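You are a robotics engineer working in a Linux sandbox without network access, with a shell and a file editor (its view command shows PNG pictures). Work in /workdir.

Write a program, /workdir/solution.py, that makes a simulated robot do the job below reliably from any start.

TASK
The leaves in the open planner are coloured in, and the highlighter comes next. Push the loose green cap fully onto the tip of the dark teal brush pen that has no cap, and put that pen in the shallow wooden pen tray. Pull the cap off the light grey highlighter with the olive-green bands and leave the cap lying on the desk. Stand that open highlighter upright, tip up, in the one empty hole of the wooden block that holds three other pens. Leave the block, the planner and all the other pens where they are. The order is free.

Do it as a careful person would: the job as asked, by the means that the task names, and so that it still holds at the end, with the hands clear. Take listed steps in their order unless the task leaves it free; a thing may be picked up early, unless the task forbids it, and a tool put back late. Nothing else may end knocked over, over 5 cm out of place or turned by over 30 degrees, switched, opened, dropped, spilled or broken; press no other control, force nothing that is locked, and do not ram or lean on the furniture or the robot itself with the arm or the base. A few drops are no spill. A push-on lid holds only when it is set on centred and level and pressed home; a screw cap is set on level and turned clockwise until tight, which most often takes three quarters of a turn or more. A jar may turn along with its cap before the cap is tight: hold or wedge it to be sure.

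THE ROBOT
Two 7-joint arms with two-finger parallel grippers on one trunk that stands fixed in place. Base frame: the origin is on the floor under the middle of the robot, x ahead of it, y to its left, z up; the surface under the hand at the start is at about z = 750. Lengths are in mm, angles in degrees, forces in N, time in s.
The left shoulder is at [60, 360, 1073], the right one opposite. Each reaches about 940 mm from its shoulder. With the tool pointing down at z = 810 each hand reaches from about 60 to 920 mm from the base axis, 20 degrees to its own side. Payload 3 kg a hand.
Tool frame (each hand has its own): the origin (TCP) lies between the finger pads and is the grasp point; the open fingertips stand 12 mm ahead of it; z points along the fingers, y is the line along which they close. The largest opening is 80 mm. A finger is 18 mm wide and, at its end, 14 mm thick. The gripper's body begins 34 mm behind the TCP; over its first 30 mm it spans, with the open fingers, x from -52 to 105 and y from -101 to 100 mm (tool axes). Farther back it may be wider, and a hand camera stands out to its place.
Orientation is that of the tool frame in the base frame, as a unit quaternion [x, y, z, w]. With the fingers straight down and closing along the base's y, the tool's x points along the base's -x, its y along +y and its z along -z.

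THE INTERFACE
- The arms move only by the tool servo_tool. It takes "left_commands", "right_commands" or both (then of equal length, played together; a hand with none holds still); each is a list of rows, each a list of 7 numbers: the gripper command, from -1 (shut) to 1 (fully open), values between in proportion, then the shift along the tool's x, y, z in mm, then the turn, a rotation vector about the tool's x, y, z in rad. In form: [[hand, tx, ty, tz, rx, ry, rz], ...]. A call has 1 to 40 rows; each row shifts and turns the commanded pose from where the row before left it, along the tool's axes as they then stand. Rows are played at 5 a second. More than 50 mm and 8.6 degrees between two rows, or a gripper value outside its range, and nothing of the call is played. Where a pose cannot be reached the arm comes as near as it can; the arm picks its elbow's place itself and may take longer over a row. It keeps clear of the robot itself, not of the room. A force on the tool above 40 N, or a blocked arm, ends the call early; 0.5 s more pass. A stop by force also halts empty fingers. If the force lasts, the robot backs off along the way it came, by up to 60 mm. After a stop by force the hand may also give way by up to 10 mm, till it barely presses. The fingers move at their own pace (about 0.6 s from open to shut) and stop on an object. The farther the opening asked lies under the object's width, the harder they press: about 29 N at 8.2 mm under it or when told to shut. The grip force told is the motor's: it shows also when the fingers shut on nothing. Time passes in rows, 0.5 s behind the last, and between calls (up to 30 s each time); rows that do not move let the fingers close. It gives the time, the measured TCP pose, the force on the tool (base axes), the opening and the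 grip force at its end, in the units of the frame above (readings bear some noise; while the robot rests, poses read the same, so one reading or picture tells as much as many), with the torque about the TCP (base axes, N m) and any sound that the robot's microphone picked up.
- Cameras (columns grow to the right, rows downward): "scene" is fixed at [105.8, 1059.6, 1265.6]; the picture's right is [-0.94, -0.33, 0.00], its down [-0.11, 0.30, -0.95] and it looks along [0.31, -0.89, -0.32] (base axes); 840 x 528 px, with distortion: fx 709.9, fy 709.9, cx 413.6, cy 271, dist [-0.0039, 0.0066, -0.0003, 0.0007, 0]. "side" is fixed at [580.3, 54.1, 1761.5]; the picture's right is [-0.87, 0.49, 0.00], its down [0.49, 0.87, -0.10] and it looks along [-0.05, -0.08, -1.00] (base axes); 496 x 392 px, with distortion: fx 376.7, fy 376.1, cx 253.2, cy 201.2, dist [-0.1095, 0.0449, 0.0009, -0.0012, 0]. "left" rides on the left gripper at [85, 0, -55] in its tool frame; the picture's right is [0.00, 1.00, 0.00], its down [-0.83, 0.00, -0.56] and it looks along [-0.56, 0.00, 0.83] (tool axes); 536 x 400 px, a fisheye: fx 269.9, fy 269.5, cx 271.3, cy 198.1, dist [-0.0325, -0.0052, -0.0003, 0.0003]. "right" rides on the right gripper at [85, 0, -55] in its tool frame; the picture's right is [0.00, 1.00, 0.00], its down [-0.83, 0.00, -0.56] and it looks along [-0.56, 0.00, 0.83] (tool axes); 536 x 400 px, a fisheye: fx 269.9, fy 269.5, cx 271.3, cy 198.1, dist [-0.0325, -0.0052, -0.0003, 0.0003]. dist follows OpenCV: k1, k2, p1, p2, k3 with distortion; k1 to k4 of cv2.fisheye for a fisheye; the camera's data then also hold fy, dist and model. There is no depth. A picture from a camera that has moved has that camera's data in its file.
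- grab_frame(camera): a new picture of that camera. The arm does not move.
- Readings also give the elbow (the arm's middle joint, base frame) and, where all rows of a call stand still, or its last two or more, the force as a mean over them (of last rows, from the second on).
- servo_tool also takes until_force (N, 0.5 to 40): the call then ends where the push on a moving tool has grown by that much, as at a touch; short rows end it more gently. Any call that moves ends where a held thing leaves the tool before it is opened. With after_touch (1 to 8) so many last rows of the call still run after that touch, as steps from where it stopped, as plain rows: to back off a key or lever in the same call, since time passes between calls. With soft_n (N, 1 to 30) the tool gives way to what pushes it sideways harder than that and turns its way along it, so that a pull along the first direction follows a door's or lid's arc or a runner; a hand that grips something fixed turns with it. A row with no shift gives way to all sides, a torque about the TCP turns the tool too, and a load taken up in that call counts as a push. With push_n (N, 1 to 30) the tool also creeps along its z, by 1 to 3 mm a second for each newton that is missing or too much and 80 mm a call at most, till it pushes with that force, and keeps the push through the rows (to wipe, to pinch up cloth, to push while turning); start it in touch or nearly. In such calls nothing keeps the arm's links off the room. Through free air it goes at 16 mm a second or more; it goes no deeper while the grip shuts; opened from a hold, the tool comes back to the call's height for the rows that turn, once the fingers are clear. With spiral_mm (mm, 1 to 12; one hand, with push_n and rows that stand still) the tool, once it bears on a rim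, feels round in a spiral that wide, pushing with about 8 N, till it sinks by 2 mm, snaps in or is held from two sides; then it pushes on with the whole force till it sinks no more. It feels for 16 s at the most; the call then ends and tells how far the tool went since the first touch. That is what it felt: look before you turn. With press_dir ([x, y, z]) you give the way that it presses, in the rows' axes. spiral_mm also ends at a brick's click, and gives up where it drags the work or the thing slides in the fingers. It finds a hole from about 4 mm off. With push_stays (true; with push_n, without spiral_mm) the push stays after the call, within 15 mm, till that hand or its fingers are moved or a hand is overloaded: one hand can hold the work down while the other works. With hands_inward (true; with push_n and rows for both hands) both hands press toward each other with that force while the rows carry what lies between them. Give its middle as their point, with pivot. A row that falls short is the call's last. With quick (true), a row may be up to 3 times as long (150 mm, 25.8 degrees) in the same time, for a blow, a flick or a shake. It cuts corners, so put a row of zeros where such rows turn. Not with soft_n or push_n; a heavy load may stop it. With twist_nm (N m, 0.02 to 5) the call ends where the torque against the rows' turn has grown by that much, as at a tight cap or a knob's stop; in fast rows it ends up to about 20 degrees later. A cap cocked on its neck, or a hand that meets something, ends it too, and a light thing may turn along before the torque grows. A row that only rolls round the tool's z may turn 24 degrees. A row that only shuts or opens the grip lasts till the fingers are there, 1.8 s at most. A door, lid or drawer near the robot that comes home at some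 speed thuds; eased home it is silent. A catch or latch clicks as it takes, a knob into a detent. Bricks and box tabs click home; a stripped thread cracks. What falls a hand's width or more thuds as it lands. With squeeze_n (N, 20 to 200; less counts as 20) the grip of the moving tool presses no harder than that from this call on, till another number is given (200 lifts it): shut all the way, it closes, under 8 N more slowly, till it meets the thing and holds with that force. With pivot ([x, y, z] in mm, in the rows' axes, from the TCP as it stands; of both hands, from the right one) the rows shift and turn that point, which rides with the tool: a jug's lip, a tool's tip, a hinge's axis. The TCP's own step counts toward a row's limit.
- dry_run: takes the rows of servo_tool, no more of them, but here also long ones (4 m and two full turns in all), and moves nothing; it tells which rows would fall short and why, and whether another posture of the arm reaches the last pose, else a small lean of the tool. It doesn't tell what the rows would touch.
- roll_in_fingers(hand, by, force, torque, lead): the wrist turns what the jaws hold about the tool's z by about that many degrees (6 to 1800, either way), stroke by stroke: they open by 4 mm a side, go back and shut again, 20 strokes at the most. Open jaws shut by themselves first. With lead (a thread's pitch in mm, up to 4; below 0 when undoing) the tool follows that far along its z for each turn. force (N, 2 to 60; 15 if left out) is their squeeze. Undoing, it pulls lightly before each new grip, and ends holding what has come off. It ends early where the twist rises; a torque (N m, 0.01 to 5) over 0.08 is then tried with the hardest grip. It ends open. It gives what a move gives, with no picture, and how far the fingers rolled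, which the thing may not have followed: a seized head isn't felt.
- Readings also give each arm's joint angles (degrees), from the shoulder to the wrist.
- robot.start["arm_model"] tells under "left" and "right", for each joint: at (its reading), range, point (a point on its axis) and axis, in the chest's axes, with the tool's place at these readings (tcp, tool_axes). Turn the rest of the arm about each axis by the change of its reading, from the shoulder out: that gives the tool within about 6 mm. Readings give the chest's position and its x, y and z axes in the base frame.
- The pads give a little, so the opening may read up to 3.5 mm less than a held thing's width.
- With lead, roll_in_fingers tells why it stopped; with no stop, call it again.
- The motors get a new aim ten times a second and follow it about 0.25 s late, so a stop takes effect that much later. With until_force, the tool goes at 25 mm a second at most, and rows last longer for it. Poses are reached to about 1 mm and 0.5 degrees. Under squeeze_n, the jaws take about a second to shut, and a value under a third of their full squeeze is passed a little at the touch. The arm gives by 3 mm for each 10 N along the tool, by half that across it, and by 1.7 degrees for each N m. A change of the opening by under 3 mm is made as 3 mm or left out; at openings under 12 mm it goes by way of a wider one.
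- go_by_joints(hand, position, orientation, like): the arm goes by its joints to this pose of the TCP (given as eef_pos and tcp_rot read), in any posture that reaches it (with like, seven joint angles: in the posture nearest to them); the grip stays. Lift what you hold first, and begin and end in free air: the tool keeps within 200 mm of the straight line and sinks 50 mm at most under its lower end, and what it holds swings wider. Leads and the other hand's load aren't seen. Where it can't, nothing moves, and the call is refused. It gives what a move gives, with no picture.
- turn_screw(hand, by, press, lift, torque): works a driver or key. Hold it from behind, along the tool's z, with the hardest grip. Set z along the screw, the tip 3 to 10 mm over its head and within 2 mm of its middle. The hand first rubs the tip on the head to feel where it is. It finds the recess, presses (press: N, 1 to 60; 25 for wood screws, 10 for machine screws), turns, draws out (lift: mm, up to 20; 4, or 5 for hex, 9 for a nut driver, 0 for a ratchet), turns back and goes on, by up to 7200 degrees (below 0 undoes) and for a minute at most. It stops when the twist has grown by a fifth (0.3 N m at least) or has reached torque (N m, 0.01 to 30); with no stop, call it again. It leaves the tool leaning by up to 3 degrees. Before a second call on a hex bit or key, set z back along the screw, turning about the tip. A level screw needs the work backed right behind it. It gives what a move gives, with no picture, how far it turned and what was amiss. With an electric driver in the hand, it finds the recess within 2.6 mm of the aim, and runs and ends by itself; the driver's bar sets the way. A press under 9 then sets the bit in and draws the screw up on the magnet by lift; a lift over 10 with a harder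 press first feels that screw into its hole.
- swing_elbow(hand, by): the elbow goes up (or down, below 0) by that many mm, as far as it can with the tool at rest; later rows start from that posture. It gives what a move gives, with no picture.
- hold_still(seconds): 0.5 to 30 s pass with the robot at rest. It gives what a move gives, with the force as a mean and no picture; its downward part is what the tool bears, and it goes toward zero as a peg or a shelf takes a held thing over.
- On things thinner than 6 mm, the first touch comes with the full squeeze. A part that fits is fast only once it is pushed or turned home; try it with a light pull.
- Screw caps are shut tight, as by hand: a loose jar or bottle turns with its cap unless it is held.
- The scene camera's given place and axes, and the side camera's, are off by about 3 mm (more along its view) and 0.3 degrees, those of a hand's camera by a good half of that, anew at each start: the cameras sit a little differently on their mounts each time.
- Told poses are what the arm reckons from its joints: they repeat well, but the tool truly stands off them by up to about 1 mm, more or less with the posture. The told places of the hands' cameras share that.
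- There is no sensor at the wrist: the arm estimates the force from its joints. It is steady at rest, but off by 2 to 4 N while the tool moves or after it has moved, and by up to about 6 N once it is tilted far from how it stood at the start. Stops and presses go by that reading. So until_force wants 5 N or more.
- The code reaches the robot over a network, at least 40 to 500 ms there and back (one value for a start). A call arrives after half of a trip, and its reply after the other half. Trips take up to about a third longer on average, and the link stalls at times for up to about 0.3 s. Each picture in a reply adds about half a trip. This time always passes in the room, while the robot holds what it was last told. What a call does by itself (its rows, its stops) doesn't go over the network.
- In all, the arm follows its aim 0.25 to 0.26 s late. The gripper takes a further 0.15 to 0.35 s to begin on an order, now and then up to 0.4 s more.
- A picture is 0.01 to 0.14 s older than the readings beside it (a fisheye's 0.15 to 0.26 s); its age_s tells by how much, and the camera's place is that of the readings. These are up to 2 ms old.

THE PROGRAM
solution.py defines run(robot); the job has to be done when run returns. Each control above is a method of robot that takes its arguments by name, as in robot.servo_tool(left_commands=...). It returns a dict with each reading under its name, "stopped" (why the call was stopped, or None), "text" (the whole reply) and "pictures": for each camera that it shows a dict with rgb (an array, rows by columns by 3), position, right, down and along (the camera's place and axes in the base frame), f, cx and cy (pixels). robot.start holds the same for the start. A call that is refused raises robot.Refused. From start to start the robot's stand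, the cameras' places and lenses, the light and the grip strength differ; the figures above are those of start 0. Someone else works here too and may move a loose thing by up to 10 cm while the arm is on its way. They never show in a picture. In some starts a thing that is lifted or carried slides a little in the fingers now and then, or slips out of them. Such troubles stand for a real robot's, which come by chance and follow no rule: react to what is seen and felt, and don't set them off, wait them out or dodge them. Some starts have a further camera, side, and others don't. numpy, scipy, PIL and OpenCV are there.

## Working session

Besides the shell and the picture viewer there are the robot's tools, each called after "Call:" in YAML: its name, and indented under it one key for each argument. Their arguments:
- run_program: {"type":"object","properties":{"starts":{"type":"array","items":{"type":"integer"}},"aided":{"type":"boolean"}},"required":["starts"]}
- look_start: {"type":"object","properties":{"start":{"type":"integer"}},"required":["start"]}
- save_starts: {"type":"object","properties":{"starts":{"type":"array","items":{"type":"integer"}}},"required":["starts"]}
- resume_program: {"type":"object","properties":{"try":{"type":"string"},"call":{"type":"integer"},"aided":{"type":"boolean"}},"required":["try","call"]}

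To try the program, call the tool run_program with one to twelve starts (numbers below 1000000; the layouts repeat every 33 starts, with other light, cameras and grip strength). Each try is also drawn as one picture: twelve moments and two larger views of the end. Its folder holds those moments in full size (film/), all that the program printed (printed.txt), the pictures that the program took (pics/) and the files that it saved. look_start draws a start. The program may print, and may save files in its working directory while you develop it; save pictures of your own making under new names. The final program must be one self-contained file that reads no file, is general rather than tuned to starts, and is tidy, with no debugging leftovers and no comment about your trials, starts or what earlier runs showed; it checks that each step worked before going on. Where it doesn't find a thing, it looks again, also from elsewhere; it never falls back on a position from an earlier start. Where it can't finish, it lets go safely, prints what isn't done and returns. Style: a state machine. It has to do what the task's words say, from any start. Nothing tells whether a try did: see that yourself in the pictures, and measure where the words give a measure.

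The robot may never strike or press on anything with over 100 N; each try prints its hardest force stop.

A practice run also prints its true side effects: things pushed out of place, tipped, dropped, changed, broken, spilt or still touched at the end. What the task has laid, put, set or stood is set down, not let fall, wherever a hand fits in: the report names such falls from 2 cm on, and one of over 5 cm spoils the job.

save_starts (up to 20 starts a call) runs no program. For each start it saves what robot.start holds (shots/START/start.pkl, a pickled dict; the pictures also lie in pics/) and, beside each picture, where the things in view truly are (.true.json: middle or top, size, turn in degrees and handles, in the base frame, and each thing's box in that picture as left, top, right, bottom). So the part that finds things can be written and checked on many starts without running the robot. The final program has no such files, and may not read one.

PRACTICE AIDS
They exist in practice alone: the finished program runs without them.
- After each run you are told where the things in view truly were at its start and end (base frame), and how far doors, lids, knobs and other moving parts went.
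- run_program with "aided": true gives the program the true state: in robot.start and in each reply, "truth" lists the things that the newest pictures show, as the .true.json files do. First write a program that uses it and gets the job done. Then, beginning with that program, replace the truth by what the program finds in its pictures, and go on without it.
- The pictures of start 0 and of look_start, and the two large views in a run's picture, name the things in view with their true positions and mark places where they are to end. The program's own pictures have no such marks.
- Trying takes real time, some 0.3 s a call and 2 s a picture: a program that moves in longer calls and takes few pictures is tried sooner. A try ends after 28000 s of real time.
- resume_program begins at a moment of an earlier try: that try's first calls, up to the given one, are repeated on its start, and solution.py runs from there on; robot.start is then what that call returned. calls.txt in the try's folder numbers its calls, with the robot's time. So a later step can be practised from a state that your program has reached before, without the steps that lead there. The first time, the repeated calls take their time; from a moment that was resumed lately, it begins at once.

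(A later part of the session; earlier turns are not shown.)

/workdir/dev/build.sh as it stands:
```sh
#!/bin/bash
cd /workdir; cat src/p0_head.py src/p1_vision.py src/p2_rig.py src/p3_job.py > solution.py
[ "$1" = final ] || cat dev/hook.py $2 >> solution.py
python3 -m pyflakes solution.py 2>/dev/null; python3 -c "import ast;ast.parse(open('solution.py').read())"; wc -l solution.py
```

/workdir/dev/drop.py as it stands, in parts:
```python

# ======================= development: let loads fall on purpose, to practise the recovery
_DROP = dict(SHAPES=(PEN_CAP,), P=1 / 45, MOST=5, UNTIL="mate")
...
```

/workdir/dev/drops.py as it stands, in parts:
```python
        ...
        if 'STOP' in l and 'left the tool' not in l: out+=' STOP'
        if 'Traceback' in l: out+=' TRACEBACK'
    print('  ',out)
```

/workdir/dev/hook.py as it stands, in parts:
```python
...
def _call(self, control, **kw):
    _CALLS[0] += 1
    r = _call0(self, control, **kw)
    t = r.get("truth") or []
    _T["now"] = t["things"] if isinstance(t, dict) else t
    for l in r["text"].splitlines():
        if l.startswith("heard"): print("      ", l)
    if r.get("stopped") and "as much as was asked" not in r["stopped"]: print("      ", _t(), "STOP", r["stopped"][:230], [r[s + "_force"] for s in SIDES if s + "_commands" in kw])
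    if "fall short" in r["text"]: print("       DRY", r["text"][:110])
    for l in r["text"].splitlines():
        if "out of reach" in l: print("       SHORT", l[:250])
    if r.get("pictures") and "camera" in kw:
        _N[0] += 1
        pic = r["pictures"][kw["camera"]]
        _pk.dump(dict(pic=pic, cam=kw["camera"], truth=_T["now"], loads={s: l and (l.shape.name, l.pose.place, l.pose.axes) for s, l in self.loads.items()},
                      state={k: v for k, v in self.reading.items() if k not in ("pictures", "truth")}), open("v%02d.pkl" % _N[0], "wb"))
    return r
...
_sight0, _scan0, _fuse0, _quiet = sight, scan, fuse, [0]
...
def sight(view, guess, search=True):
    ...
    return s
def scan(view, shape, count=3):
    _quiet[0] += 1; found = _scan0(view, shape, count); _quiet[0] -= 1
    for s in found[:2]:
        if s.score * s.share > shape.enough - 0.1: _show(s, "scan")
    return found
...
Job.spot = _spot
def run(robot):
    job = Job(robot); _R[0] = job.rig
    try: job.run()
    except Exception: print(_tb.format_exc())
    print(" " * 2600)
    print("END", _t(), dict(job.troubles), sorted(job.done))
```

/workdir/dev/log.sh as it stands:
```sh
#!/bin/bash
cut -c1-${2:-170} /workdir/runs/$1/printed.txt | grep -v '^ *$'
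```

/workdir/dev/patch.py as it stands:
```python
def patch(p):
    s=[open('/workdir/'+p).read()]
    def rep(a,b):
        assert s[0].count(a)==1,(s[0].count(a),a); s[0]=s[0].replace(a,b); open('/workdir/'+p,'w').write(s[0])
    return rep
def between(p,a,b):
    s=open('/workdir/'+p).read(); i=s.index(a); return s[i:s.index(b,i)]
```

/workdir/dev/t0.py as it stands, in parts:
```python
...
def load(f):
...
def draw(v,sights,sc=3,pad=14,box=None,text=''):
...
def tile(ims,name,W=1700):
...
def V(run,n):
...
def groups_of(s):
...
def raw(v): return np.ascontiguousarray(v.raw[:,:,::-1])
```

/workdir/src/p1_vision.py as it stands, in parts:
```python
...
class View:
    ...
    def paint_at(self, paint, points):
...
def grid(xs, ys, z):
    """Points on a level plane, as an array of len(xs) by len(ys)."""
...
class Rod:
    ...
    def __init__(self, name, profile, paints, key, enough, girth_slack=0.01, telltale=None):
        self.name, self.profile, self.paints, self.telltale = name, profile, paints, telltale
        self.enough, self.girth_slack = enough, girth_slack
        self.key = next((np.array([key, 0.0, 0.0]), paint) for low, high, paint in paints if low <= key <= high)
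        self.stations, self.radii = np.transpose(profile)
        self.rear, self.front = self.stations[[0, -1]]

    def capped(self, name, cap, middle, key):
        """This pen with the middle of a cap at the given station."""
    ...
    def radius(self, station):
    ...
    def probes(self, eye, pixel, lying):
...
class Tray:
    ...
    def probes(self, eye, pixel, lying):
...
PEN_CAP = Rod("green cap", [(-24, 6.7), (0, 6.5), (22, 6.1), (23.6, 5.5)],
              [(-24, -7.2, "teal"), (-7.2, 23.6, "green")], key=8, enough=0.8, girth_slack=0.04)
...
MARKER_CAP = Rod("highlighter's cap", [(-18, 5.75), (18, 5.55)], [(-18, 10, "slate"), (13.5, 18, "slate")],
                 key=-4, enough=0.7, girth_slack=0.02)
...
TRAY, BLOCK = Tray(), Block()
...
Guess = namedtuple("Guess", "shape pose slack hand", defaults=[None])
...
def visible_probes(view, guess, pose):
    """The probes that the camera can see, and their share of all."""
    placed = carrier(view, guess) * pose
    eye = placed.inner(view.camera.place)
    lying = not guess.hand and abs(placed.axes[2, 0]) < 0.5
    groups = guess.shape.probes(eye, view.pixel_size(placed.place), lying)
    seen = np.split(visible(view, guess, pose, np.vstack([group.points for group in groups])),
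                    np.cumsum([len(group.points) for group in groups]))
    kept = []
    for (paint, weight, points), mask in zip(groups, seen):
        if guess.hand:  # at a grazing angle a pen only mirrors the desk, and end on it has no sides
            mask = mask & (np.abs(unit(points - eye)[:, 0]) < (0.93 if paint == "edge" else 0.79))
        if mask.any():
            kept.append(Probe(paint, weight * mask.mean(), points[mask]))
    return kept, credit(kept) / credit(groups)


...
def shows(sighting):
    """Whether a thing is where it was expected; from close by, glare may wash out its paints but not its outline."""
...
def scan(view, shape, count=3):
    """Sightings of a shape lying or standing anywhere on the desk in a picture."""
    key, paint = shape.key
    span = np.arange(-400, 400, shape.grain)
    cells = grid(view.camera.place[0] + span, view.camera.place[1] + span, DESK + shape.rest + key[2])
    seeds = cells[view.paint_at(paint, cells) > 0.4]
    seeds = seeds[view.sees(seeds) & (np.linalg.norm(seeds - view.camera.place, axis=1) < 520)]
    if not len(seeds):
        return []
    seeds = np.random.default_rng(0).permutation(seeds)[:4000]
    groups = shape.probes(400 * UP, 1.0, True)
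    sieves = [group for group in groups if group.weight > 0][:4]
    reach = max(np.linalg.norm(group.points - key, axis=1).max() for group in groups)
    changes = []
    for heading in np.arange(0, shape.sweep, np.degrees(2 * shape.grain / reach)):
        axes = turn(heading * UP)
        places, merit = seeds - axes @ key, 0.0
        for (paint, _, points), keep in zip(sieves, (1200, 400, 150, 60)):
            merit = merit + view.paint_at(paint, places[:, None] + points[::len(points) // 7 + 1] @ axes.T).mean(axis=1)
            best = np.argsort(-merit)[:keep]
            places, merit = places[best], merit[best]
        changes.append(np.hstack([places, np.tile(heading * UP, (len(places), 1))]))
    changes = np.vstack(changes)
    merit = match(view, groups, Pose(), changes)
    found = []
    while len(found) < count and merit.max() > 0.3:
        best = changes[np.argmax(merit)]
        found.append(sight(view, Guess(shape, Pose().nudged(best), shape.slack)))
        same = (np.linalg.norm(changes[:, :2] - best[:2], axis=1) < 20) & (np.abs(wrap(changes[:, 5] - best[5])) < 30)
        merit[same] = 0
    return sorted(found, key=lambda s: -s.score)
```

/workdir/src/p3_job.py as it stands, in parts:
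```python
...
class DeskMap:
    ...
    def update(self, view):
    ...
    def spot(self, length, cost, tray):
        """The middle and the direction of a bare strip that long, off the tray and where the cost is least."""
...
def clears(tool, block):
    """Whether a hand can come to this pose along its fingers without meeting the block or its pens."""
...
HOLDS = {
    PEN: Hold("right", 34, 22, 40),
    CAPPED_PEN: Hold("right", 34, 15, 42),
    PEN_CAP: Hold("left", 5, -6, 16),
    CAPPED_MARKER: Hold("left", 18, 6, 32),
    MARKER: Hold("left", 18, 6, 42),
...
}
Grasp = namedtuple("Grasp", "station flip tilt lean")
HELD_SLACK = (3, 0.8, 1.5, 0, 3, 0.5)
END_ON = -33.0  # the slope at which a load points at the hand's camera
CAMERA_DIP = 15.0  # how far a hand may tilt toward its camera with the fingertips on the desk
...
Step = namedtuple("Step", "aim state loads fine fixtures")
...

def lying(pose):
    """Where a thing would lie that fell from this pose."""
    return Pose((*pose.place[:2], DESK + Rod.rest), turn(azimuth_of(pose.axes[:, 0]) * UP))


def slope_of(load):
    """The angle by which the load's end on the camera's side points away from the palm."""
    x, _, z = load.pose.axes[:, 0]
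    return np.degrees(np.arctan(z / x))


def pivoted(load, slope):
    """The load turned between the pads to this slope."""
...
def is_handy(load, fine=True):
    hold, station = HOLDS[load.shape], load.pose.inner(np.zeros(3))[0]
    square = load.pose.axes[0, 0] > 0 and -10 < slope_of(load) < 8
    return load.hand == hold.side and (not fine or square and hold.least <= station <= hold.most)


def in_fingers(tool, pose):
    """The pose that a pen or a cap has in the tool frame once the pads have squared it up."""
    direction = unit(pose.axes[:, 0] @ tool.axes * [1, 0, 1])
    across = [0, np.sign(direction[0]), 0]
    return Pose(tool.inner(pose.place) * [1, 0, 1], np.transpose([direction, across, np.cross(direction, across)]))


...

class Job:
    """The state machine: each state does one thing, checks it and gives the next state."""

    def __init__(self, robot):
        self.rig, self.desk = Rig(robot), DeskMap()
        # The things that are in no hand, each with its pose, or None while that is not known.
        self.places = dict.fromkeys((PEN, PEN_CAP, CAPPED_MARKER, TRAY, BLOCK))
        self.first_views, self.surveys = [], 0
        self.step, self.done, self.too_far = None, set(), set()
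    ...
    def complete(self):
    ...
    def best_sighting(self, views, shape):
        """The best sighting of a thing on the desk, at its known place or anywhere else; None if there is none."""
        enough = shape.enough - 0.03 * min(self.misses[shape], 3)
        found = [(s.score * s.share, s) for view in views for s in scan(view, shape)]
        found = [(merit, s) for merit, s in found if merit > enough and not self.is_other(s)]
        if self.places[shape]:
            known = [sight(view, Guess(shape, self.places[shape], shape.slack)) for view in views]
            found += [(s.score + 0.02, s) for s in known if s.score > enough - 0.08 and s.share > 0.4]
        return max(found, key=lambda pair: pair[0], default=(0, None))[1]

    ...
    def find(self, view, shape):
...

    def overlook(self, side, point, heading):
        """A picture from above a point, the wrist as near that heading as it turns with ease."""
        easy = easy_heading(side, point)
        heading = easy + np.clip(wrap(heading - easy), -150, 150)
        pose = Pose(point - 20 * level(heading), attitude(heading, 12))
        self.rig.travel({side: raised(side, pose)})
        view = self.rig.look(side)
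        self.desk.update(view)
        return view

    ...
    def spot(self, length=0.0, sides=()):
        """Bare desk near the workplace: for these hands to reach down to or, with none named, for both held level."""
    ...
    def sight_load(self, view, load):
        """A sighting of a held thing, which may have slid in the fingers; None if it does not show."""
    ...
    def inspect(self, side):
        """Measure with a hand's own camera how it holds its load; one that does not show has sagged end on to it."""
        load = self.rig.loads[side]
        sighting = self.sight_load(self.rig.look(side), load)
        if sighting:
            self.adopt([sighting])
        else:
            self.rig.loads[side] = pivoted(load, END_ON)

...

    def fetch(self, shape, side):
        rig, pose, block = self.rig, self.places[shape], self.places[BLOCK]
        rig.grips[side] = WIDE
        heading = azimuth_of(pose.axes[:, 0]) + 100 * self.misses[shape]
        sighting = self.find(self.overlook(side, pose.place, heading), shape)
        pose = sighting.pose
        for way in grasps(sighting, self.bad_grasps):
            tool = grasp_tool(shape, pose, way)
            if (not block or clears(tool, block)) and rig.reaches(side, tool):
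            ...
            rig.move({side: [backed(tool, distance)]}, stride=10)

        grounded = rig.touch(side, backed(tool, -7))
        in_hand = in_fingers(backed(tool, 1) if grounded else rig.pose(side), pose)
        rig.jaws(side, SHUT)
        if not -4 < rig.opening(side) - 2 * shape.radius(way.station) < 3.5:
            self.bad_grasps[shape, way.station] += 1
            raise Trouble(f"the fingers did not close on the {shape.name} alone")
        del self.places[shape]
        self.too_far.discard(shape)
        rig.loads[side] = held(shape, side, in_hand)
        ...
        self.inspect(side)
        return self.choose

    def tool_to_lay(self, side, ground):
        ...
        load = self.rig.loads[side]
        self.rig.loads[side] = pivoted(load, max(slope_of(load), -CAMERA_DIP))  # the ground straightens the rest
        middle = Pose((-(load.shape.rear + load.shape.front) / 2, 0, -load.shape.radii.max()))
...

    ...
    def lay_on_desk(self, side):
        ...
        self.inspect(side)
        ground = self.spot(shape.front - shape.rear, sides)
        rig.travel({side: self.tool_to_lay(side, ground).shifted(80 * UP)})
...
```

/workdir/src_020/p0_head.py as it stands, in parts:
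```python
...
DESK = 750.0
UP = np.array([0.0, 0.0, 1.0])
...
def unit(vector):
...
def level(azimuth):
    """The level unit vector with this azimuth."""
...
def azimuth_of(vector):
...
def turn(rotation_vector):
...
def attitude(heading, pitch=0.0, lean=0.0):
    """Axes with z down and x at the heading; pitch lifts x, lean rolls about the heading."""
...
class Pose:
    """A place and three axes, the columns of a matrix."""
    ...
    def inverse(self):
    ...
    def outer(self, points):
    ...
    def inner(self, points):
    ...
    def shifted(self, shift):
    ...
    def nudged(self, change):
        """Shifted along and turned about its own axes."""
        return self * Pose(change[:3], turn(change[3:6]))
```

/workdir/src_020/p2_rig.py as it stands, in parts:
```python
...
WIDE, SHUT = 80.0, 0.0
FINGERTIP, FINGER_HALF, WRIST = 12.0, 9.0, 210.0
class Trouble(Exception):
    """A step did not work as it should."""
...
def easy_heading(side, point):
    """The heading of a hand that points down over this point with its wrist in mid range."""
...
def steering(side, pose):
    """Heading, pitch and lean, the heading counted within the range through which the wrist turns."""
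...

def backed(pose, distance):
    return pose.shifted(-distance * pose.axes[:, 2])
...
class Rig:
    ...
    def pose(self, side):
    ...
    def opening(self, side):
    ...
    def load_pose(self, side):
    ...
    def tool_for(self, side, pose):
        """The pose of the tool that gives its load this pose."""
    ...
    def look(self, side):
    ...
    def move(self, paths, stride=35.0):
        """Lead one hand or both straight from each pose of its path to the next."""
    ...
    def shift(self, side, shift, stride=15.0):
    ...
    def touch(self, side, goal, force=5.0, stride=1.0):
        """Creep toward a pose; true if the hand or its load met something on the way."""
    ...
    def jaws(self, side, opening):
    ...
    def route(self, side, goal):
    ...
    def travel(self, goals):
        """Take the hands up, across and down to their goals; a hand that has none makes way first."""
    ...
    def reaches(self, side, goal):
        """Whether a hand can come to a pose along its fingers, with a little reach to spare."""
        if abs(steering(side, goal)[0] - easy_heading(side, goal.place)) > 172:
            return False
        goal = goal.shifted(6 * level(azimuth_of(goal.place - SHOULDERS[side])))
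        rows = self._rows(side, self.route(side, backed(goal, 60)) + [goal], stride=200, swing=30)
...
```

```bash
cd /workdir; python3 dev/drops.py 022 | cut -c1-1200; dev/log.sh 022_start0 150 | sed -n '/DROPPED/,$p' | grep -v DRY | head -70
```

```text
== 022_start0 END 928.5 c652 {'mate': 14, 'uncap': 1, 'lay_cap': 2} ['lay_cap', 'stand', 'uncap', 'withd
   green cap from [705.4 75.1 933.6]  Fl (v13 0.99 @708,65,764)
   green cap from [ 640.8 -250. 959.3]  Pr (v22 0.85 @666,-249,756) Fr !fingers did not close on the green cap alone! Fr Fl STOP !ped in row 3 (left hand): the force on the t! Fl !fingers did not close on the green cap alone! Fl !green cap is not where it was! S Fl !fingers did not close on the green cap alone! Fl !fingers did not close on the green cap alone! Fl !fingers did not close on the green cap alone! Fl !fingers did not close on the green cap alone! Fl !fingers did not close on the green cap alone! Fl Pl Fl !green cap is out of the left hand's reach! Pr Fl !highlighter's cap is not where it was! S Fr !highlighter's cap is not where it was! S Fr
== 022_start1 END 149.6 c65 {'mate': 1} ['mate']
   green cap from [689.3 96.6 988.4]  Fl (v13 0.99 @685,88,765)
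== 022_start2 END 639.7 c289 {'mate': 14, 'uncap': 1} ['lay_cap', 'stand', 'uncap', 'withdraw']
   green cap from [690.9 96.4 932.4]  Fl (v13 0.99 @688,88,763)
   green cap from [ 646.4 -54.7 1005.4]  Fl !green cap is not where it was! S (v19 0.76 @698,54,769) Fl !green cap is not where it was! S Fl !green cap is not where it was! S Fl !green cap is not where it was! S Fl !green cap is not where it was! S Fl !green cap is not where it was! S Fl !green cap is not where it was! S Fl !green cap is not where it was! S Fl !green cap is not where it was! S Fl !green cap is not where it was! S Fl !green cap is not where it was! S Fl !green cap is not where it was! S Fl !green cap is not where it was! Pr Fl
== 022_start3 END 139.7 c65 {'mate': 1} ['mate']
   green cap from [689.4 95.6 978.6]  Fl (v13 0.98 @690,96,760)
== 022_start4 END 150.1 c66 {'mate': 1} ['mate']
   green cap from [674.4 21.8 932.9]  Fl (v13 0.95 @664,2,764)
== 022_start5 END 124.1 c49 {} ['mate']
   
== 022_start6 END 160.0 c86 {'mate': 1} ['mate']
   green cap from [715.1 55.2 934.1]  Fl (v13 0.95 @711,48,762)
   green cap from [700. 89.2 933.4]  Fl (v17 0.97 @705,78,765)
== 022_start7 END 104.3 c49 {} ['mate']
   
DROPPED green cap from [705.4  75.1 933.6] troubles before 0
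Trouble while trying to set the green cap on the brush pen: the left hand has lost its load
 86.2 c35 RECOVER
     88.2 c36 jaws left 13 13.1 0.1
 88.2 c36 FETCH green cap left
    scan v13l green cap         0.99/1.0 [708.5  64.9 764.3] az126 el1 o1.0 err[-0.5 -4.1 -3.7]
    see  v13l green cap         0.99/1.0 [708.2  65.1 765.7] az126 el0 o1.0 err[-0.8 -3.9 -2.3]
    see  v14l green cap         0.97/1.0 [707.1  65.6 768.8] az126 el1 o0.9 err[-1.9 -3.4  0.8]
    see  v15l green cap         0.85/1.0 [706.9  66.1 769.3] az126 el2 o0.8 err[-2.1 -2.9  1.3]
    105.0 c45 touch left True at [704.7  69.9 775.2] off [ 0.7 -0.3  7.1]
    107.7 c46 jaws left 0 10.9 29.1
    see  v16l green cap*        0.90/0.0 [-8.2 -3.1  5.8] az-0 el-3 o0.9 err[-0.1 -5.7 -3.4]
    see  v16l green cap*        0.88/0.1 [-4.8 -2.8  8. ] az-0 el-17 o0.9 err[-1.9 -2.7 -5.4]
    see  v16l green cap*        0.95/0.2 [-10.3  -3.1   6.2] az-0 el2 o0.9 err[ 1.1 -7.4 -3.8]
    see  v16l green cap*        0.96/0.3 [-9.7 -3.2  4.1] az-0 el7 o0.9 err[ 0.7 -7.  -1.7]
    fuse green cap [-9.8 -0.7  4.1] az-0 el7  err[ 2.8 -5.6 -1.8]
109.8 c48 MATE
    spot 0.0 [ 640. -250.  750.] az180 el0
    see  v17r brush pen*        0.99/0.5 [-35.    1.3   4.8] az-0 el1 o1.0 err[-0.2 -3.8  0.7]
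    fuse brush pen [-34.7   0.5   6.8] az-0 el0  err[ 0.1 -1.7  0.9]
    124.5 c52 touch right True at [ 637.3 -255.5  875.1] off [ 1.1  0.2 11.4]
    see  v18l green cap*        0.98/0.3 [-10.   -2.9   4.3] az-0 el8 o0.9 err[ 3.  -2.2 -5.5]
    see  v18l brush pen*        0.94/0.2 [-37.9   2.    8.5] az-1 el1 o0.9 err[ 3.2 -0.4 -2.8]
    see  v19r green cap*        0.81/0.8 [-3.5 -1.   6. ] az0 el7 o0.9 err[ 1.2 -3.   1.1]
    see  v19r brush pen*        0.97/0.5 [-34.5   1.2   5.5] az-0 el-1 o1.0 err[ 1.  -2.5  0.6]
    fuse green cap [-5.  -1.2  3.8] az-0 el5  err[ 1.3 -1.  -0.7]
    fuse brush pen [-36.5   0.6   6.3] az-0 el0  err[ 0.9 -1.6 -1.4]
       heard: thud
DROPPED green cap from [ 640.8 -250.   959.3] troubles before 1
Trouble while trying to set the green cap on the brush pen: the left hand has lost its load
138.0 c58 RECOVER
    140.1 c59 jaws left 13 13.1 0.1
146.9 c61 PUT_DOWN right
    spot 0.0 [ 640. -250.  750.] az180 el0
    see  v21r brush pen*        0.97/0.5 [-34.1   1.2   4.9] az-0 el-1 o0.9 err[-0.4  1.   3. ]
    fuse brush pen [-34.7   0.8   5.7] az-0 el-0  err[0.  0.5 2. ]
    spot 178.2 [ 667. -250.  750.] az100 el0
    165.2 c67 touch right True at [ 673.8 -283.4  762.9] off [ 0.1  0.6 10.5]
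    168.7 c69 jaws right 22 22.1 0.0
    scan v22r brush pen         0.85/1.0 [ 666.5 -249.   755.7] az-79 el-2 o1.0 err[-0.5 -1.   0.7]
    scan v22r brush pen         0.72/1.0 [ 664.4 -237.5  757.5] az100 el2 o0.9 err[-2.6 10.5  2.5]
    see  v22r brush pen         0.85/1.0 [ 666.6 -249.4  755. ] az-79 el-3 o1.0 err[-0.4 -1.4  0. ]
173.2 c72 FETCH green cap right
    scan v23r green cap         0.94/1.0 [ 622.  -245.7  759.1] az-96 el-0 o0.9 err[1.  0.3 3.1]
    see  v23r green cap         0.18/1.0 [ 629.8 -254.4  755.7] az139 el-1 o0.4 err[ 8.8 -8.4 -0.3]
    see  v24r green cap         0.76/1.0 [ 620.2 -246.2  757.4] az-96 el1 o1.0 err[-0.8 -0.2  1.4]
    see  v25r green cap         0.66/1.0 [ 620.3 -245.   756.3] az-96 el0 o0.9 err[-0.7  1.   0.3]
    193.6 c80 MOVE ERR right [ 619.8 -249.8  774.9] [0.4 0.4 3.7] 0.4 [3.8, 33.0, 6.8, 121.1, -9.0, 26.3, -65.8]
    195.2 c81 touch right True at [ 620.3 -249.3  778.6] off [ 0.5  0.7 23.7]
    197.2 c82 jaws right 0 0.0 21.6
Trouble while trying to set the green cap on the brush pen: the fingers did not close on the green cap alone
197.2 c82 RECOVER
    199.1 c83 jaws right 13 13.1 0.1
205.1 c84 FETCH brush pen right
    scan v26r brush pen         0.84/1.0 [ 666.5 -249.3  756.5] az-80 el-1 o1.0 err[-0.5 -1.3  1.5]
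    scan v26r brush pen         0.71/1.0 [ 664.4 -237.8  757.6] az100 el1 o0.9 err[-2.6 10.2  2.6]
    see  v26r brush pen         0.84/1.0 [ 666.7 -250.5  753.9] az-80 el-5 o1.0 err[-0.3 -2.5 -1.1]
    see  v27r brush pen         0.94/1.0 [ 666.  -248.3  755.7] az-79 el-1 o0.9 err[-1.  -0.3  0.7]
    see  v28r brush pen         0.93/1.0 [ 666.2 -247.9  755.6] az-79 el-1 o0.9 err[-0.8  0.1  0.6]
    225.6 c93 touch right True at [ 672.9 -281.2  763.1] off [0.5 0.1 8.3]
    227.6 c94 jaws right 0 9.3 29.1
    see  v29r brush pen*        0.97/0.5 [-32.2   1.3   5.2] az-0 el-1 o1.0 err[-0.2 -1.3  3.2]
    fuse brush pen [-32.7   0.3   6.8] az-0 el-1  err[ 0.7 -0.6  1.6]
229.7 c96 FETCH green cap left
    scan v30l green cap         0.91/1.0 [ 624.1 -247.3  757. ] az-96 el-1 o0.8 err[ 3.1 -1.3  1. ]
    see  v30l green cap         0.91/1.0 [ 624.3 -247.3  756.4] az-96 el-0 o0.8 err[ 3.3 -1.3  0.4]
    see  v31l green cap         0.78/1.0 [ 617.3 -247.9  756.3] az-96 el-1 o0.7 err[-3.7 -1.9  0.3]
    see  v32l green cap         0.68/1.0 [ 617.2 -250.6  754.6] az-96 el1 o0.6 err[-3.8 -4.6 -1.4]
       270.9 c150 STOP stopped in row 3 (left hand): the force on the tool passed its limit at 40 N (the readings are from after the stop); the comman
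Trouble while trying to set the green cap on the brush pen: stopped in row 3 (left hand): the force on the tool passed its limit at 40 N (the readings
```

```bash
cd /workdir && cat > /tmp/a.py <<'EOF'
exec(open('/workdir/dev/t0.py').read())
ims=[]
for n in range(17,34):
    v=V('022_start2',n); t=v.T.get('sage pen cap')
    if not t: continue
    out=[]
    for p in (90,-90):
        s=sight(v,Guess(PEN_CAP,Pose(t['centre'],attitude(0,p)),PEN_CAP.slack)); out.append(s)
    s=out[0]; d=v.camera.place-t['centre']
    print(n,v.side,'angle %.0f'%np.degrees(np.arctan2(np.hypot(*d[:2]),d[2])),['%.2f/%.1f o%.1f'%(s.score,s.share,s.outline) for s in out],s.pose.place-t['centre'],groups_of(s))
    if n<27: ims.append(draw(v,[s],sc=3,pad=25,text=str(n)))
for n in (23,24,25): ims.append(raw(V('022_start0',n)))
tile(ims,'a')
EOF
python3 /tmp/a.py
```

```text
17 right angle 93 ['0.86/0.7 o0.0', '0.43/0.5 o0.8'] [ 0.34  0.14 -0.96] tea+0.84 tea-0.00 gre+0.88 gre-0.00 tea-0.00 gre-0.01
18 left angle 16 ['0.44/1.0 o0.8', '0.39/1.0 o0.8'] [2.68 8.35 0.87] tea+0.00 tea-0.00 gre+0.49 gre-0.00 tea-0.00 edg+0.76
25 left angle 24 ['0.64/1.0 o0.9', '0.40/1.0 o0.9'] [ 0.98  0.87 -1.93] tea+0.26 tea-0.00 gre+0.67 gre-0.00 tea-0.00 gre-0.01 edg+0.95
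26 right angle 39 ['0.88/1.0 o1.0', '0.42/1.0 o0.7'] [-0.46 -1.74 -4.26] tea+0.78 tea-0.00 gre+0.88 gre-0.00 tea-0.00 gre-0.00 edg+0.97
27 left angle 14 ['0.51/1.0 o1.0', '0.44/1.0 o0.8'] [-7.66 -0.43 -2.96] tea+0.00 tea-0.00 gre+0.50 gre-0.00 tea-0.00 gre-0.03 edg+0.97
32 left angle 23 ['0.65/1.0 o0.9', '0.51/1.0 o0.9'] [ 3.42 -0.   -3.25] tea+0.26 tea-0.00 gre+0.68 gre-0.00 tea-0.00 gre-0.00 edg+0.94
33 right angle 44 ['0.94/1.0 o1.0', '0.57/1.0 o0.7'] [ 2.07 -1.11 -3.36] tea+0.89 tea-0.00 gre+0.95 gre-0.00 tea-0.00 gre-0.00 edg+0.98
```

View /workdir/view/a.png

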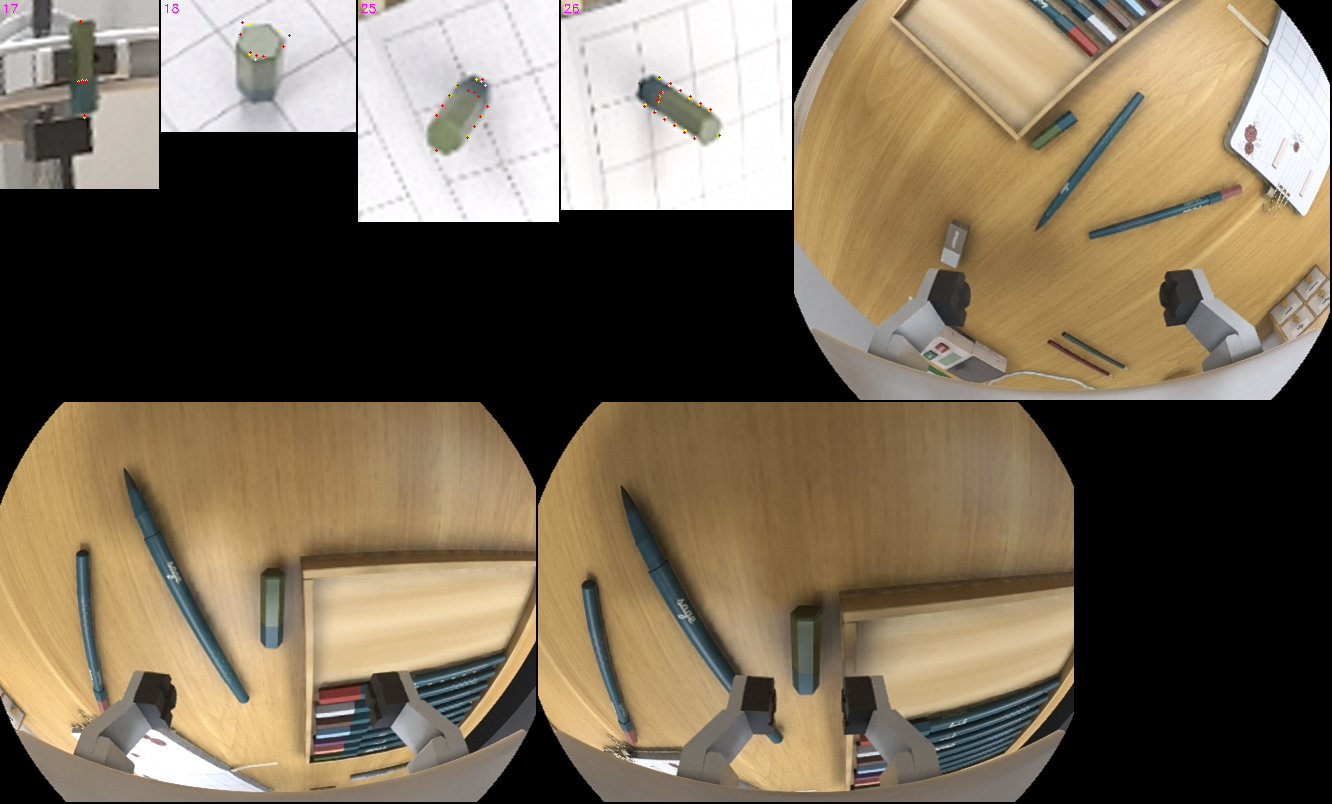

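```bash
cd /workdir && cat > /tmp/p.py <<'EOF'
exec(open('/workdir/dev/patch.py').read())
P='src/p1_vision.py'; rep=patch(P)
rep('''        self.rear, self.front = self.stations[[0, -1]]
''','''        self.rear, self.front = self.stations[[0, -1]]
        self.length = self.front - self.rear
''')
rep('''        lying = not guess.hand and abs(placed.axes[2, 0]) < 0.5
'''[4:],'''    lying = not guess.hand and not is_upright(placed)
''')
rep(between(P,'def scan(view','    seeds = cells[view'),'''def scan(view, shape, pitch=0.0, count=3):
    """Sightings of a shape anywhere on the desk in a picture; with a pitch of 90 either way it stands on end."""
    stance = Pose((0, 0, shape.length / 2), attitude(0, pitch)) if pitch else Pose()
    key, paint = stance.outer(shape.key[0]), shape.key[1]
    span = np.arange(-400, 400, shape.grain)
    cells = grid(view.camera.place[0] + span, view.camera.place[1] + span, DESK + shape.rest + key[2])
''')
rep('''    groups = shape.probes(400 * UP, 1.0, True)
''','''    eye = stance.inner((250, 0, 300) if pitch else (0, 0, 400))
    groups = [group._replace(points=stance.outer(group.points)) for group in shape.probes(eye, 1.0, not pitch)]
''')
rep('Guess(shape, Pose().nudged(best), shape.slack)','Guess(shape, Pose().nudged(best) * stance, shape.slack)')
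rep=patch('src/p0_head.py')
rep('''        return self * Pose(change[:3], turn(change[3:6]))
''','''        return self * Pose(change[:3], turn(change[3:6]))


def is_upright(pose):
    return abs(pose.axes[2, 0]) > 0.8
''')

P='src/p3_job.py'; rep=patch(P)
rep('''Grasp = namedtuple("Grasp", "station flip tilt lean")
''','''CAPS = (PEN_CAP, MARKER_CAP)  # short enough to be pinched end to end, and to come to rest on end
# A way to take a thing: where and how the hand is set relative to it, what the jaws close on, and how handy it is.
Grasp = namedtuple("Grasp", "station yaw tilt lean aside width cost")
''')
rep('''    x, _, z = load.pose.axes[:, 0]
    return np.degrees(np.arctan(z / x))
''','''    x, _, z = load.pose.axes[:, 0]
    return np.degrees(np.arcsin(z * np.sign(x)))
''')
rep('square = load.pose.axes[0, 0] > 0 and','square = load.pose.axes[0, 0] > 0.9 and')
rep(between(P,'def in_fingers(','class Job:'),'''def is_end_to_end(pose):
    return abs(pose.axes[1, 0]) > 0.7


def in_fingers(tool, pose):
    """The pose that a pen or a cap has in the tool frame once the pads have squared it up."""
    pose = tool.inverse() * pose
    direction = unit(pose.axes[:, 0] * [1, is_end_to_end(pose), 1])
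    across = unit(np.cross([0, 0, 1], direction))
    return Pose(pose.place * [1, 0, 1], np.transpose([direction, across, np.cross(direction, across)]))


def grasps(shape, pose):
    """The ways to take a thing: across it at several stations, and a cap also end to end or from the top."""
    if is_upright(pose):
        top = np.sign(pose.axes[2, 0]) * (shape.length / 2 - 8)
        return [Grasp(top, yaw, -CAMERA_DIP, 0, 0, 2 * shape.radius(top), 0) for yaw in range(0, 360, 30)]
    hold = HOLDS[shape]
    stations = {part * shape.rear: 6 for part in (0.1, 0.3, 0.5, 0.7, 0.9)}
    stations.update({hold.least + 4: 1, hold.most - 4: 1, hold.station: 0})
    slants = [(tilt, 0) for tilt in (-CAMERA_DIP, -8, 0, 8, 18, 30)] + [(0, lean) for lean in (-9, -6, -3, 3, 6, 9)]
    ways = [Grasp(station, yaw, tilt, lean, 0, 2 * shape.radius(station),
                  stations[station] + yaw / 45 + abs(tilt) / 6 + lean ** 2 / 12)
            for station, yaw, (tilt, lean) in product(stations, (0, 180), slants)]
    if shape in CAPS:
        ways += [Grasp(0, yaw + skew, tilt, 0, aside, shape.length, 7 + (abs(skew) / 10 + abs(aside) / 4) ** 2 + tilt / 6)
                 for yaw, skew, aside, tilt in product((90, 270), range(-24, 25, 8), range(-6, 7, 3), (0, 15))]
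    return ways


def grasp_tool(shape, pose, way):
    """The tool's pose for a grasp, with the fingertips on the ground if the thing lies."""
    direction = level(0) if is_upright(pose) else pose.axes[:, 0]
    along = attitude(azimuth_of(direction), np.degrees(np.arcsin(direction[2])))
    axes = along @ turn((0, 0, way.yaw)) @ turn((way.lean, way.tilt, 0))
    corner = np.abs(along[:, 2] @ axes) @ (FINGER_HALF, 19, FINGERTIP)
    place = pose.along(way.station) + (shape.radius(way.station) - corner) * along[:, 2]
    return Pose(place + way.aside * axes[:, 0], axes)


def crowding(view, tool, width, tray):
    """The cost of what is in the way of the fingers: other things in the picture, and the tray's walls."""
    aside = width / 2 + np.linspace(3, 21, 10)
    feet = tool.outer(grid(np.linspace(-1, 1, 9) * (FINGER_HALF + 2), np.r_[-aside, aside], FINGERTIP - 6))
    cost = 30 * view.paint_at("thing", feet).mean()
    if tray:
        outside = (np.abs(tray.inner(feet)[..., :2]) - TRAY.half).max(axis=-1)
        on_wall = (-TRAY.wall < outside) & (outside < 0)
        cost += 15 * on_wall.any() + 50 * on_wall.mean()
    return cost


''')
rep('''        found = [(s.score * s.share, s) for view in views for s in scan(view, shape)]
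''','''        pitches = (0, 90, -90) if shape in CAPS and self.misses[shape] else (0,)
        found = [(s.score * s.share, s) for view in views for pitch in pitches for s in scan(view, shape, pitch)]
''')
rep('''    def overlook(self, side, point, heading):
        """A picture from above a point, the wrist as near that heading as it turns with ease."""''','''    def overlook(self, side, point, heading, ahead=-20.0):
        """A picture from above a point, the wrist as near that heading as it turns with ease."""''')
rep('Pose(point - 20 * level(heading), attitude(heading, 12))','Pose(point + ahead * level(heading), attitude(heading, 12))')
rep('''        load = self.rig.loads[side]
        sighting = self.sight_load(self.rig.look(side), load)
''','''        load = self.rig.loads[side]
        if is_end_to_end(load.pose):
            return
        sighting = self.sight_load(self.rig.look(side), load)
''')
rep(between(P,'    def fetch(self','        del self.places[shape]'),'''    def plan_grasp(self, side, sighting):
        """The handiest grasp that has room and is within reach; those like one that has failed come later."""
        view, shape, pose = sighting.view, sighting.guess.shape, sighting.pose
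        tray, block = self.places[TRAY], self.places[BLOCK]
        tray = tray and sight(view, Guess(TRAY, tray, TRAY.slack)).pose
        ways = [(way, grasp_tool(shape, pose, way)) for way in grasps(shape, pose)]
        ways = [(way.cost + crowding(view, tool, way.width, tray) + 5 * self.bad_grasps[shape, way.station], way, tool)
                for way, tool in ways if can_turn(side, tool) and (not block or clears(tool, block))]
        for _, way, tool in sorted(ways, key=lambda entry: entry[0])[:40]:
            if self.rig.reaches(side, tool):
                return way
        self.too_far ^= {shape}
        raise Trouble(f"the {shape.name} is out of the {side} hand's reach")

    def fetch(self, shape, side):
        rig, pose = self.rig, self.places[shape]
        rig.grips[side] = WIDE
        heading = azimuth_of(pose.axes[:, 0]) + 100 * self.misses[shape]
        sighting = self.find(self.overlook(side, pose.place, heading, 100 if is_upright(pose) else -20), shape)
        pose, way = sighting.pose, self.plan_grasp(side, sighting)

        rig.move({side: rig.route(side, backed(grasp_tool(shape, pose, way), 60))}, stride=25)
        rig.grips[side] = max(way.width, 2 * shape.radii.max()) + 13
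        for distance in (30, 24):
            sighting = sight(rig.look(side), Guess(shape, pose, (4, 3, 8, 0, 4, 3)))
            if not shows(sighting):
                raise Trouble(f"the {shape.name} does not show under the hand")
            pose = self.places[shape] = above_desk(shape, sighting)
            tool = grasp_tool(shape, pose, way)
            rig.move({side: [backed(tool, distance)]}, stride=10)

        grounded = rig.touch(side, backed(tool, -7), stride=1.25)
        in_hand = in_fingers(backed(tool, 1) if grounded else rig.pose(side), pose)
        if tool.inner(rig.pose(side).place)[2] > -9:
            rig.jaws(side, SHUT)
        if not -4 < rig.opening(side) - way.width < 3.5:
            self.bad_grasps[shape, way.station] += 1
            raise Trouble(f"the fingers did not get round the {shape.name} alone")
''')
rep('''def lying(pose):''','''def above_desk(shape, sighting):
    """The pose of a sighting, moved along the line of sight if it lies lower than the desk allows."""
    ray = sighting.pose.place - sighting.view.camera.place
    return sighting.pose.shifted(ray * max(DESK + shape.radius(0) - sighting.pose.place[2], 0) / ray[2])


def lying(pose):''')
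rep('''pivoted(load, max(slope_of(load), -CAMERA_DIP))  # the ground straightens the rest''','''pivoted(load, np.clip(slope_of(load), -CAMERA_DIP, 30))  # the ground does the rest''')
rep('self.spot(shape.front - shape.rear, sides)','self.spot(shape.length, sides)')
rep=patch('src/p2_rig.py')
rep('''def backed(pose''','''def can_turn(side, pose):
    return abs(steering(side, pose)[0] - easy_heading(side, pose.place)) < 172


def backed(pose''')
rep('''        if abs(steering(side, goal)[0] - easy_heading(side, goal.place)) > 172:
            return False
''','')
rep=patch('dev/hook.py')
rep('def scan(view, shape, count=3):\n    _quiet[0] += 1; found = _scan0(view, shape, count)','def scan(view, shape, pitch=0.0, count=3):\n    _quiet[0] += 1; found = _scan0(view, shape, pitch, count)')
rep('def run(robot):','''_plan0 = Job.plan_grasp
def _plan(self, side, sighting):
    _quiet[0] += 1
    try: w = _plan0(self, side, sighting)
    finally: _quiet[0] -= 1
    print("    GRASP", [round(float(x), 1) for x in w]); return w
Job.plan_grasp = _plan
def run(robot):''')
EOF
python3 /tmp/p.py && dev/build.sh dev dev/drop.py && cat > /tmp/a.py <<'EOF'
exec(open('/workdir/dev/t0.py').read())
for n in (18,19,20,21,22,25,26,27,32,33):
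    v=V('022_start2',n); t0=time.time()
    print(n,[(p,['%.2f %s'%(s.score*s.share,s.pose.place.round()) for s in scan(v,PEN_CAP,p)[:1]]) for p in (0,90,-90)],round(time.time()-t0,1))
def plan(run,n,side):
    v=V(run,n); s=scan(v,PEN_CAP)[0]; t=v.T['pen tray']; tray=Pose((*t['centre'][:2],DESK),turn((t['yaw']+90)*UP))
    tray=sight(v,Guess(TRAY,tray,TRAY.slack)); print('tray',tray.score,tray.share,tray.pose.place,t['centre'])
    t0=time.time(); W=[(w,grasp_tool(PEN_CAP,s.pose,w)) for w in grasps(PEN_CAP,s.pose)]
    W=sorted([(w.cost+crowding(v,t,w.width,tray.pose),w) for w,t in W if can_turn(side,t)]); print(len(W),time.time()-t0)
    for c,w in W[:4]: print(round(c,1),np.array(w))
plan('022_start0',23,'right'); plan('021_start48',36,'left'); plan('021_start51',18,'left'); plan('021_start48',9,'left')
EOF
python3 /tmp/a.py
```

```text
1532 solution.py
18 [(0, ['0.50 [522. -45. 763.]']), (90, ['0.69 [535. -41. 781.]']), (-90, ['0.53 [526. -40. 788.]'])] 1.3
19 [(0, ['0.75 [698.  55. 769.]']), (90, ['0.87 [683.  58. 781.]']), (-90, ['0.25 [698.  56. 793.]'])] 1.3
20 [(0, ['0.51 [689.  62. 761.]']), (90, ['0.80 [679.  56. 782.]']), (-90, ['0.54 [688.  62. 786.]'])] 1.3
21 [(0, ['0.80 [698.  30. 755.]']), (90, ['0.90 [683.  57. 781.]']), (-90, ['0.55 [689.  45. 788.]'])] 1.4
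22 [(0, ['0.54 [ 671. -664.  765.]']), (90, ['0.81 [680.  57. 781.]']), (-90, ['0.29 [687.  77. 792.]'])] 1.4
25 [(0, ['0.55 [686.  55. 754.]']), (90, ['0.65 [682.  58. 781.]']), (-90, ['0.40 [681.  59. 781.]'])] 1.4
26 [(0, ['0.71 [688.  73. 761.]']), (90, ['0.88 [679.  56. 782.]']), (-90, ['0.59 [682.  61. 780.]'])] 1.4
27 [(0, ['0.48 [521. -38. 766.]']), (90, ['0.57 [672.  58. 781.]']), (-90, ['0.48 [542. -37. 790.]'])] 1.4
32 [(0, ['0.57 [686.  54. 754.]']), (90, ['0.66 [684.  57. 780.]']), (-90, ['0.52 [686.  55. 778.]'])] 1.2
33 [(0, ['0.77 [686.  72. 769.]']), (90, ['0.94 [682.  57. 782.]']), (-90, ['0.60 [686.  71. 784.]'])] 1.4Traceback (most recent call last):
  File "/tmp/a.py", line 11, in <module>
    plan('022_start0',23,'right'); plan('021_start48',36,'left'); plan('021_start51',18,'left'); plan('021_start48',9,'left')
    ~~~~^^^^^^^^^^^^^^^^^^^^^^^^^
  File "/tmp/a.py", line 6, in plan
    v=V(run,n); s=scan(v,PEN_CAP)[0]; t=v.T['pen tray']; tray=Pose((*t['centre'][:2],DESK),turn((t['yaw']+90)*UP))
                                                                     ~^^^^^^^^^^
KeyError: 'centre'
```

```bash
cd /workdir && sed -i "s/t\['centre'\]\[:2\]/t.get('centre',t.get('top'))[:2]/; s/,t\['centre'\])$/,t.get('centre',t.get('top')))/; s/^for n in (18.*/for n in ():/" /tmp/a.py && python3 /tmp/a.py
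```

```text
tray 0.7664880165713405 0.4898650027391883 [ 500.02 -151.02  750.33] [500.0, -150.0, 755.0]
332 0.06362795829772949
7.0 [ 0.  90.   0.   0.   0.  47.6  7. ]
7.0 [  0.  270.    0.    0.    0.   47.6   7. ]
7.6 [ 0.   90.    0.    0.   -3.   47.6   7.56]
7.6 [  0.   270.     0.     0.     3.    47.6    7.56]
tray 0.811701200464656 0.9033784044923231 [ 452.65 -201.09  750.31] [450.0, -200.0, 758.0]
332 0.0636742115020752
6.0 [-21.6    0.     0.     0.     0.    13.36   6.  ]
6.0 [-16.8    0.     0.     0.     0.    13.28   6.  ]
6.0 [-12.    0.    0.    0.    0.   13.2   6. ]
6.8 [-21.6    0.     0.    -3.     0.    13.36   6.75]
tray 0.7936564020872839 0.878378411249078 [ 449.37 -151.28  750.84] [450.0, -150.0, 755.0]
332 0.06212258338928223
0.0 [ 5.    0.    0.    0.    0.   12.82  0.  ]
0.8 [ 5.    0.    0.   -3.    0.   12.82  0.75]
0.8 [ 5.    0.    0.    3.    0.   12.82  0.75]
1.0 [-2.    0.    0.    0.    0.   13.03  1.  ]
tray 0.760899282216315 0.4898650027391884 [ 448.44 -198.68  749.43] [450.0, -200.0, 755.0]
332 0.060262203216552734
0.0 [ 5.    0.    0.    0.    0.   12.82  0.  ]
0.8 [ 5.    0.    0.   -3.    0.   12.82  0.75]
0.8 [ 5.    0.    0.    3.    0.   12.82  0.75]
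1.0 [12.    0.    0.    0.    0.   12.56  1.  ]
```

```bash
cd /workdir && cat > /tmp/p.py <<'EOF'
exec(open('/workdir/dev/patch.py').read())
P='src/p3_job.py'; rep=patch(P)
rep('{part * shape.rear: 6 for part in (0.1, 0.3, 0.5, 0.7, 0.9)}','{part * shape.rear: 4.5 + 2 * part for part in (0.1, 0.3, 0.5, 0.7, 0.85)}')
EOF
python3 /tmp/p.py; cat > dev/toss.py <<'EOF'


# ======================= development: put one thing in awkward places again and again, to practise taking it
_SHAPE, _MOST = PEN_CAP, 7
STEPS = (Step("practise", "toss", (_SHAPE,), True, ()), STEPS[-1])
_rng = [None]; _drops = [0]
def _toss(self):
    rig, rng, side = self.rig, _rng[0], HOLDS[_SHAPE].side
    if _drops[0] >= _MOST:
        self.lay_on_desk(side); return self.complete()
    tray, block = self.places[TRAY].place, self.places[BLOCK].place
    for _ in range(99):
        kind = rng.choice(["wall", "in", "pen", "up"] if _SHAPE is PEN_CAP else ["wall", "block", "pen", "in"], p=[0.4, 0.25, 0.2, 0.15])
        az, pitch, z = rng.uniform(0, 360), 0, 40
        if kind == "wall": xy = tray[:2] + (104 + rng.uniform(7, 22), rng.uniform(-120, 120)); az = rng.choice([90, 270]) + rng.normal(0, 18); z = 24
        if kind == "in": xy = tray[:2] + rng.uniform(-1, 1, 2) * (85, 110); z = 70
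        if kind == "pen": xy = tray[:2] + (267, -67) + rng.normal(0, 15, 2); z = 45
        if kind == "block": xy = block[:2] + (rng.uniform(45, 90), rng.uniform(-100, 100)); z = 190
        if kind == "up": xy = np.array([640, -200]) + rng.normal(0, 25, 2); az, pitch, z = 270, 90, 105
        tool = rig.tool_for(side, Pose((*xy, DESK + z), attitude(az, pitch)))
        if can_turn(side, tool) and span(side, backed(tool, WRIST).place) < 790 and clears(tool, self.places[BLOCK]): break
    rig.travel({side: tool})
    _drops[0] += 1
    print("DROPPED", kind, "from", rig.load_pose(side).place.round(), "az", round(az), "troubles before", sum(self.troubles.values()))
    self.troubles.clear(); self.misses.clear(); self.bad_grasps.clear()
    rig.jaws(side, 22); rig.shift(side, 30 * UP); rig.jaws(side, SHUT)
Job.toss = _toss
_init0 = Job.__init__
def _init(self, robot):
    _init0(self, robot)
    _rng[0] = np.random.default_rng(int(np.asarray(robot.start["pictures"]["left"]["rgb"]).sum()))
Job.__init__ = _init
EOF
dev/build.sh dev dev/toss.py
python3 - <<'EOF'
exec(open('/workdir/dev/patch.py').read())
rep=patch('dev/drops.py')
rep("        if 'Traceback'","        if 'GRASP' in l: out+=' g'+','.join(str(round(x)) for x in eval(l.split('GRASP')[1])[:5])\n        if 'Traceback'")
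EOF
```

```text
1528 solution.py
```

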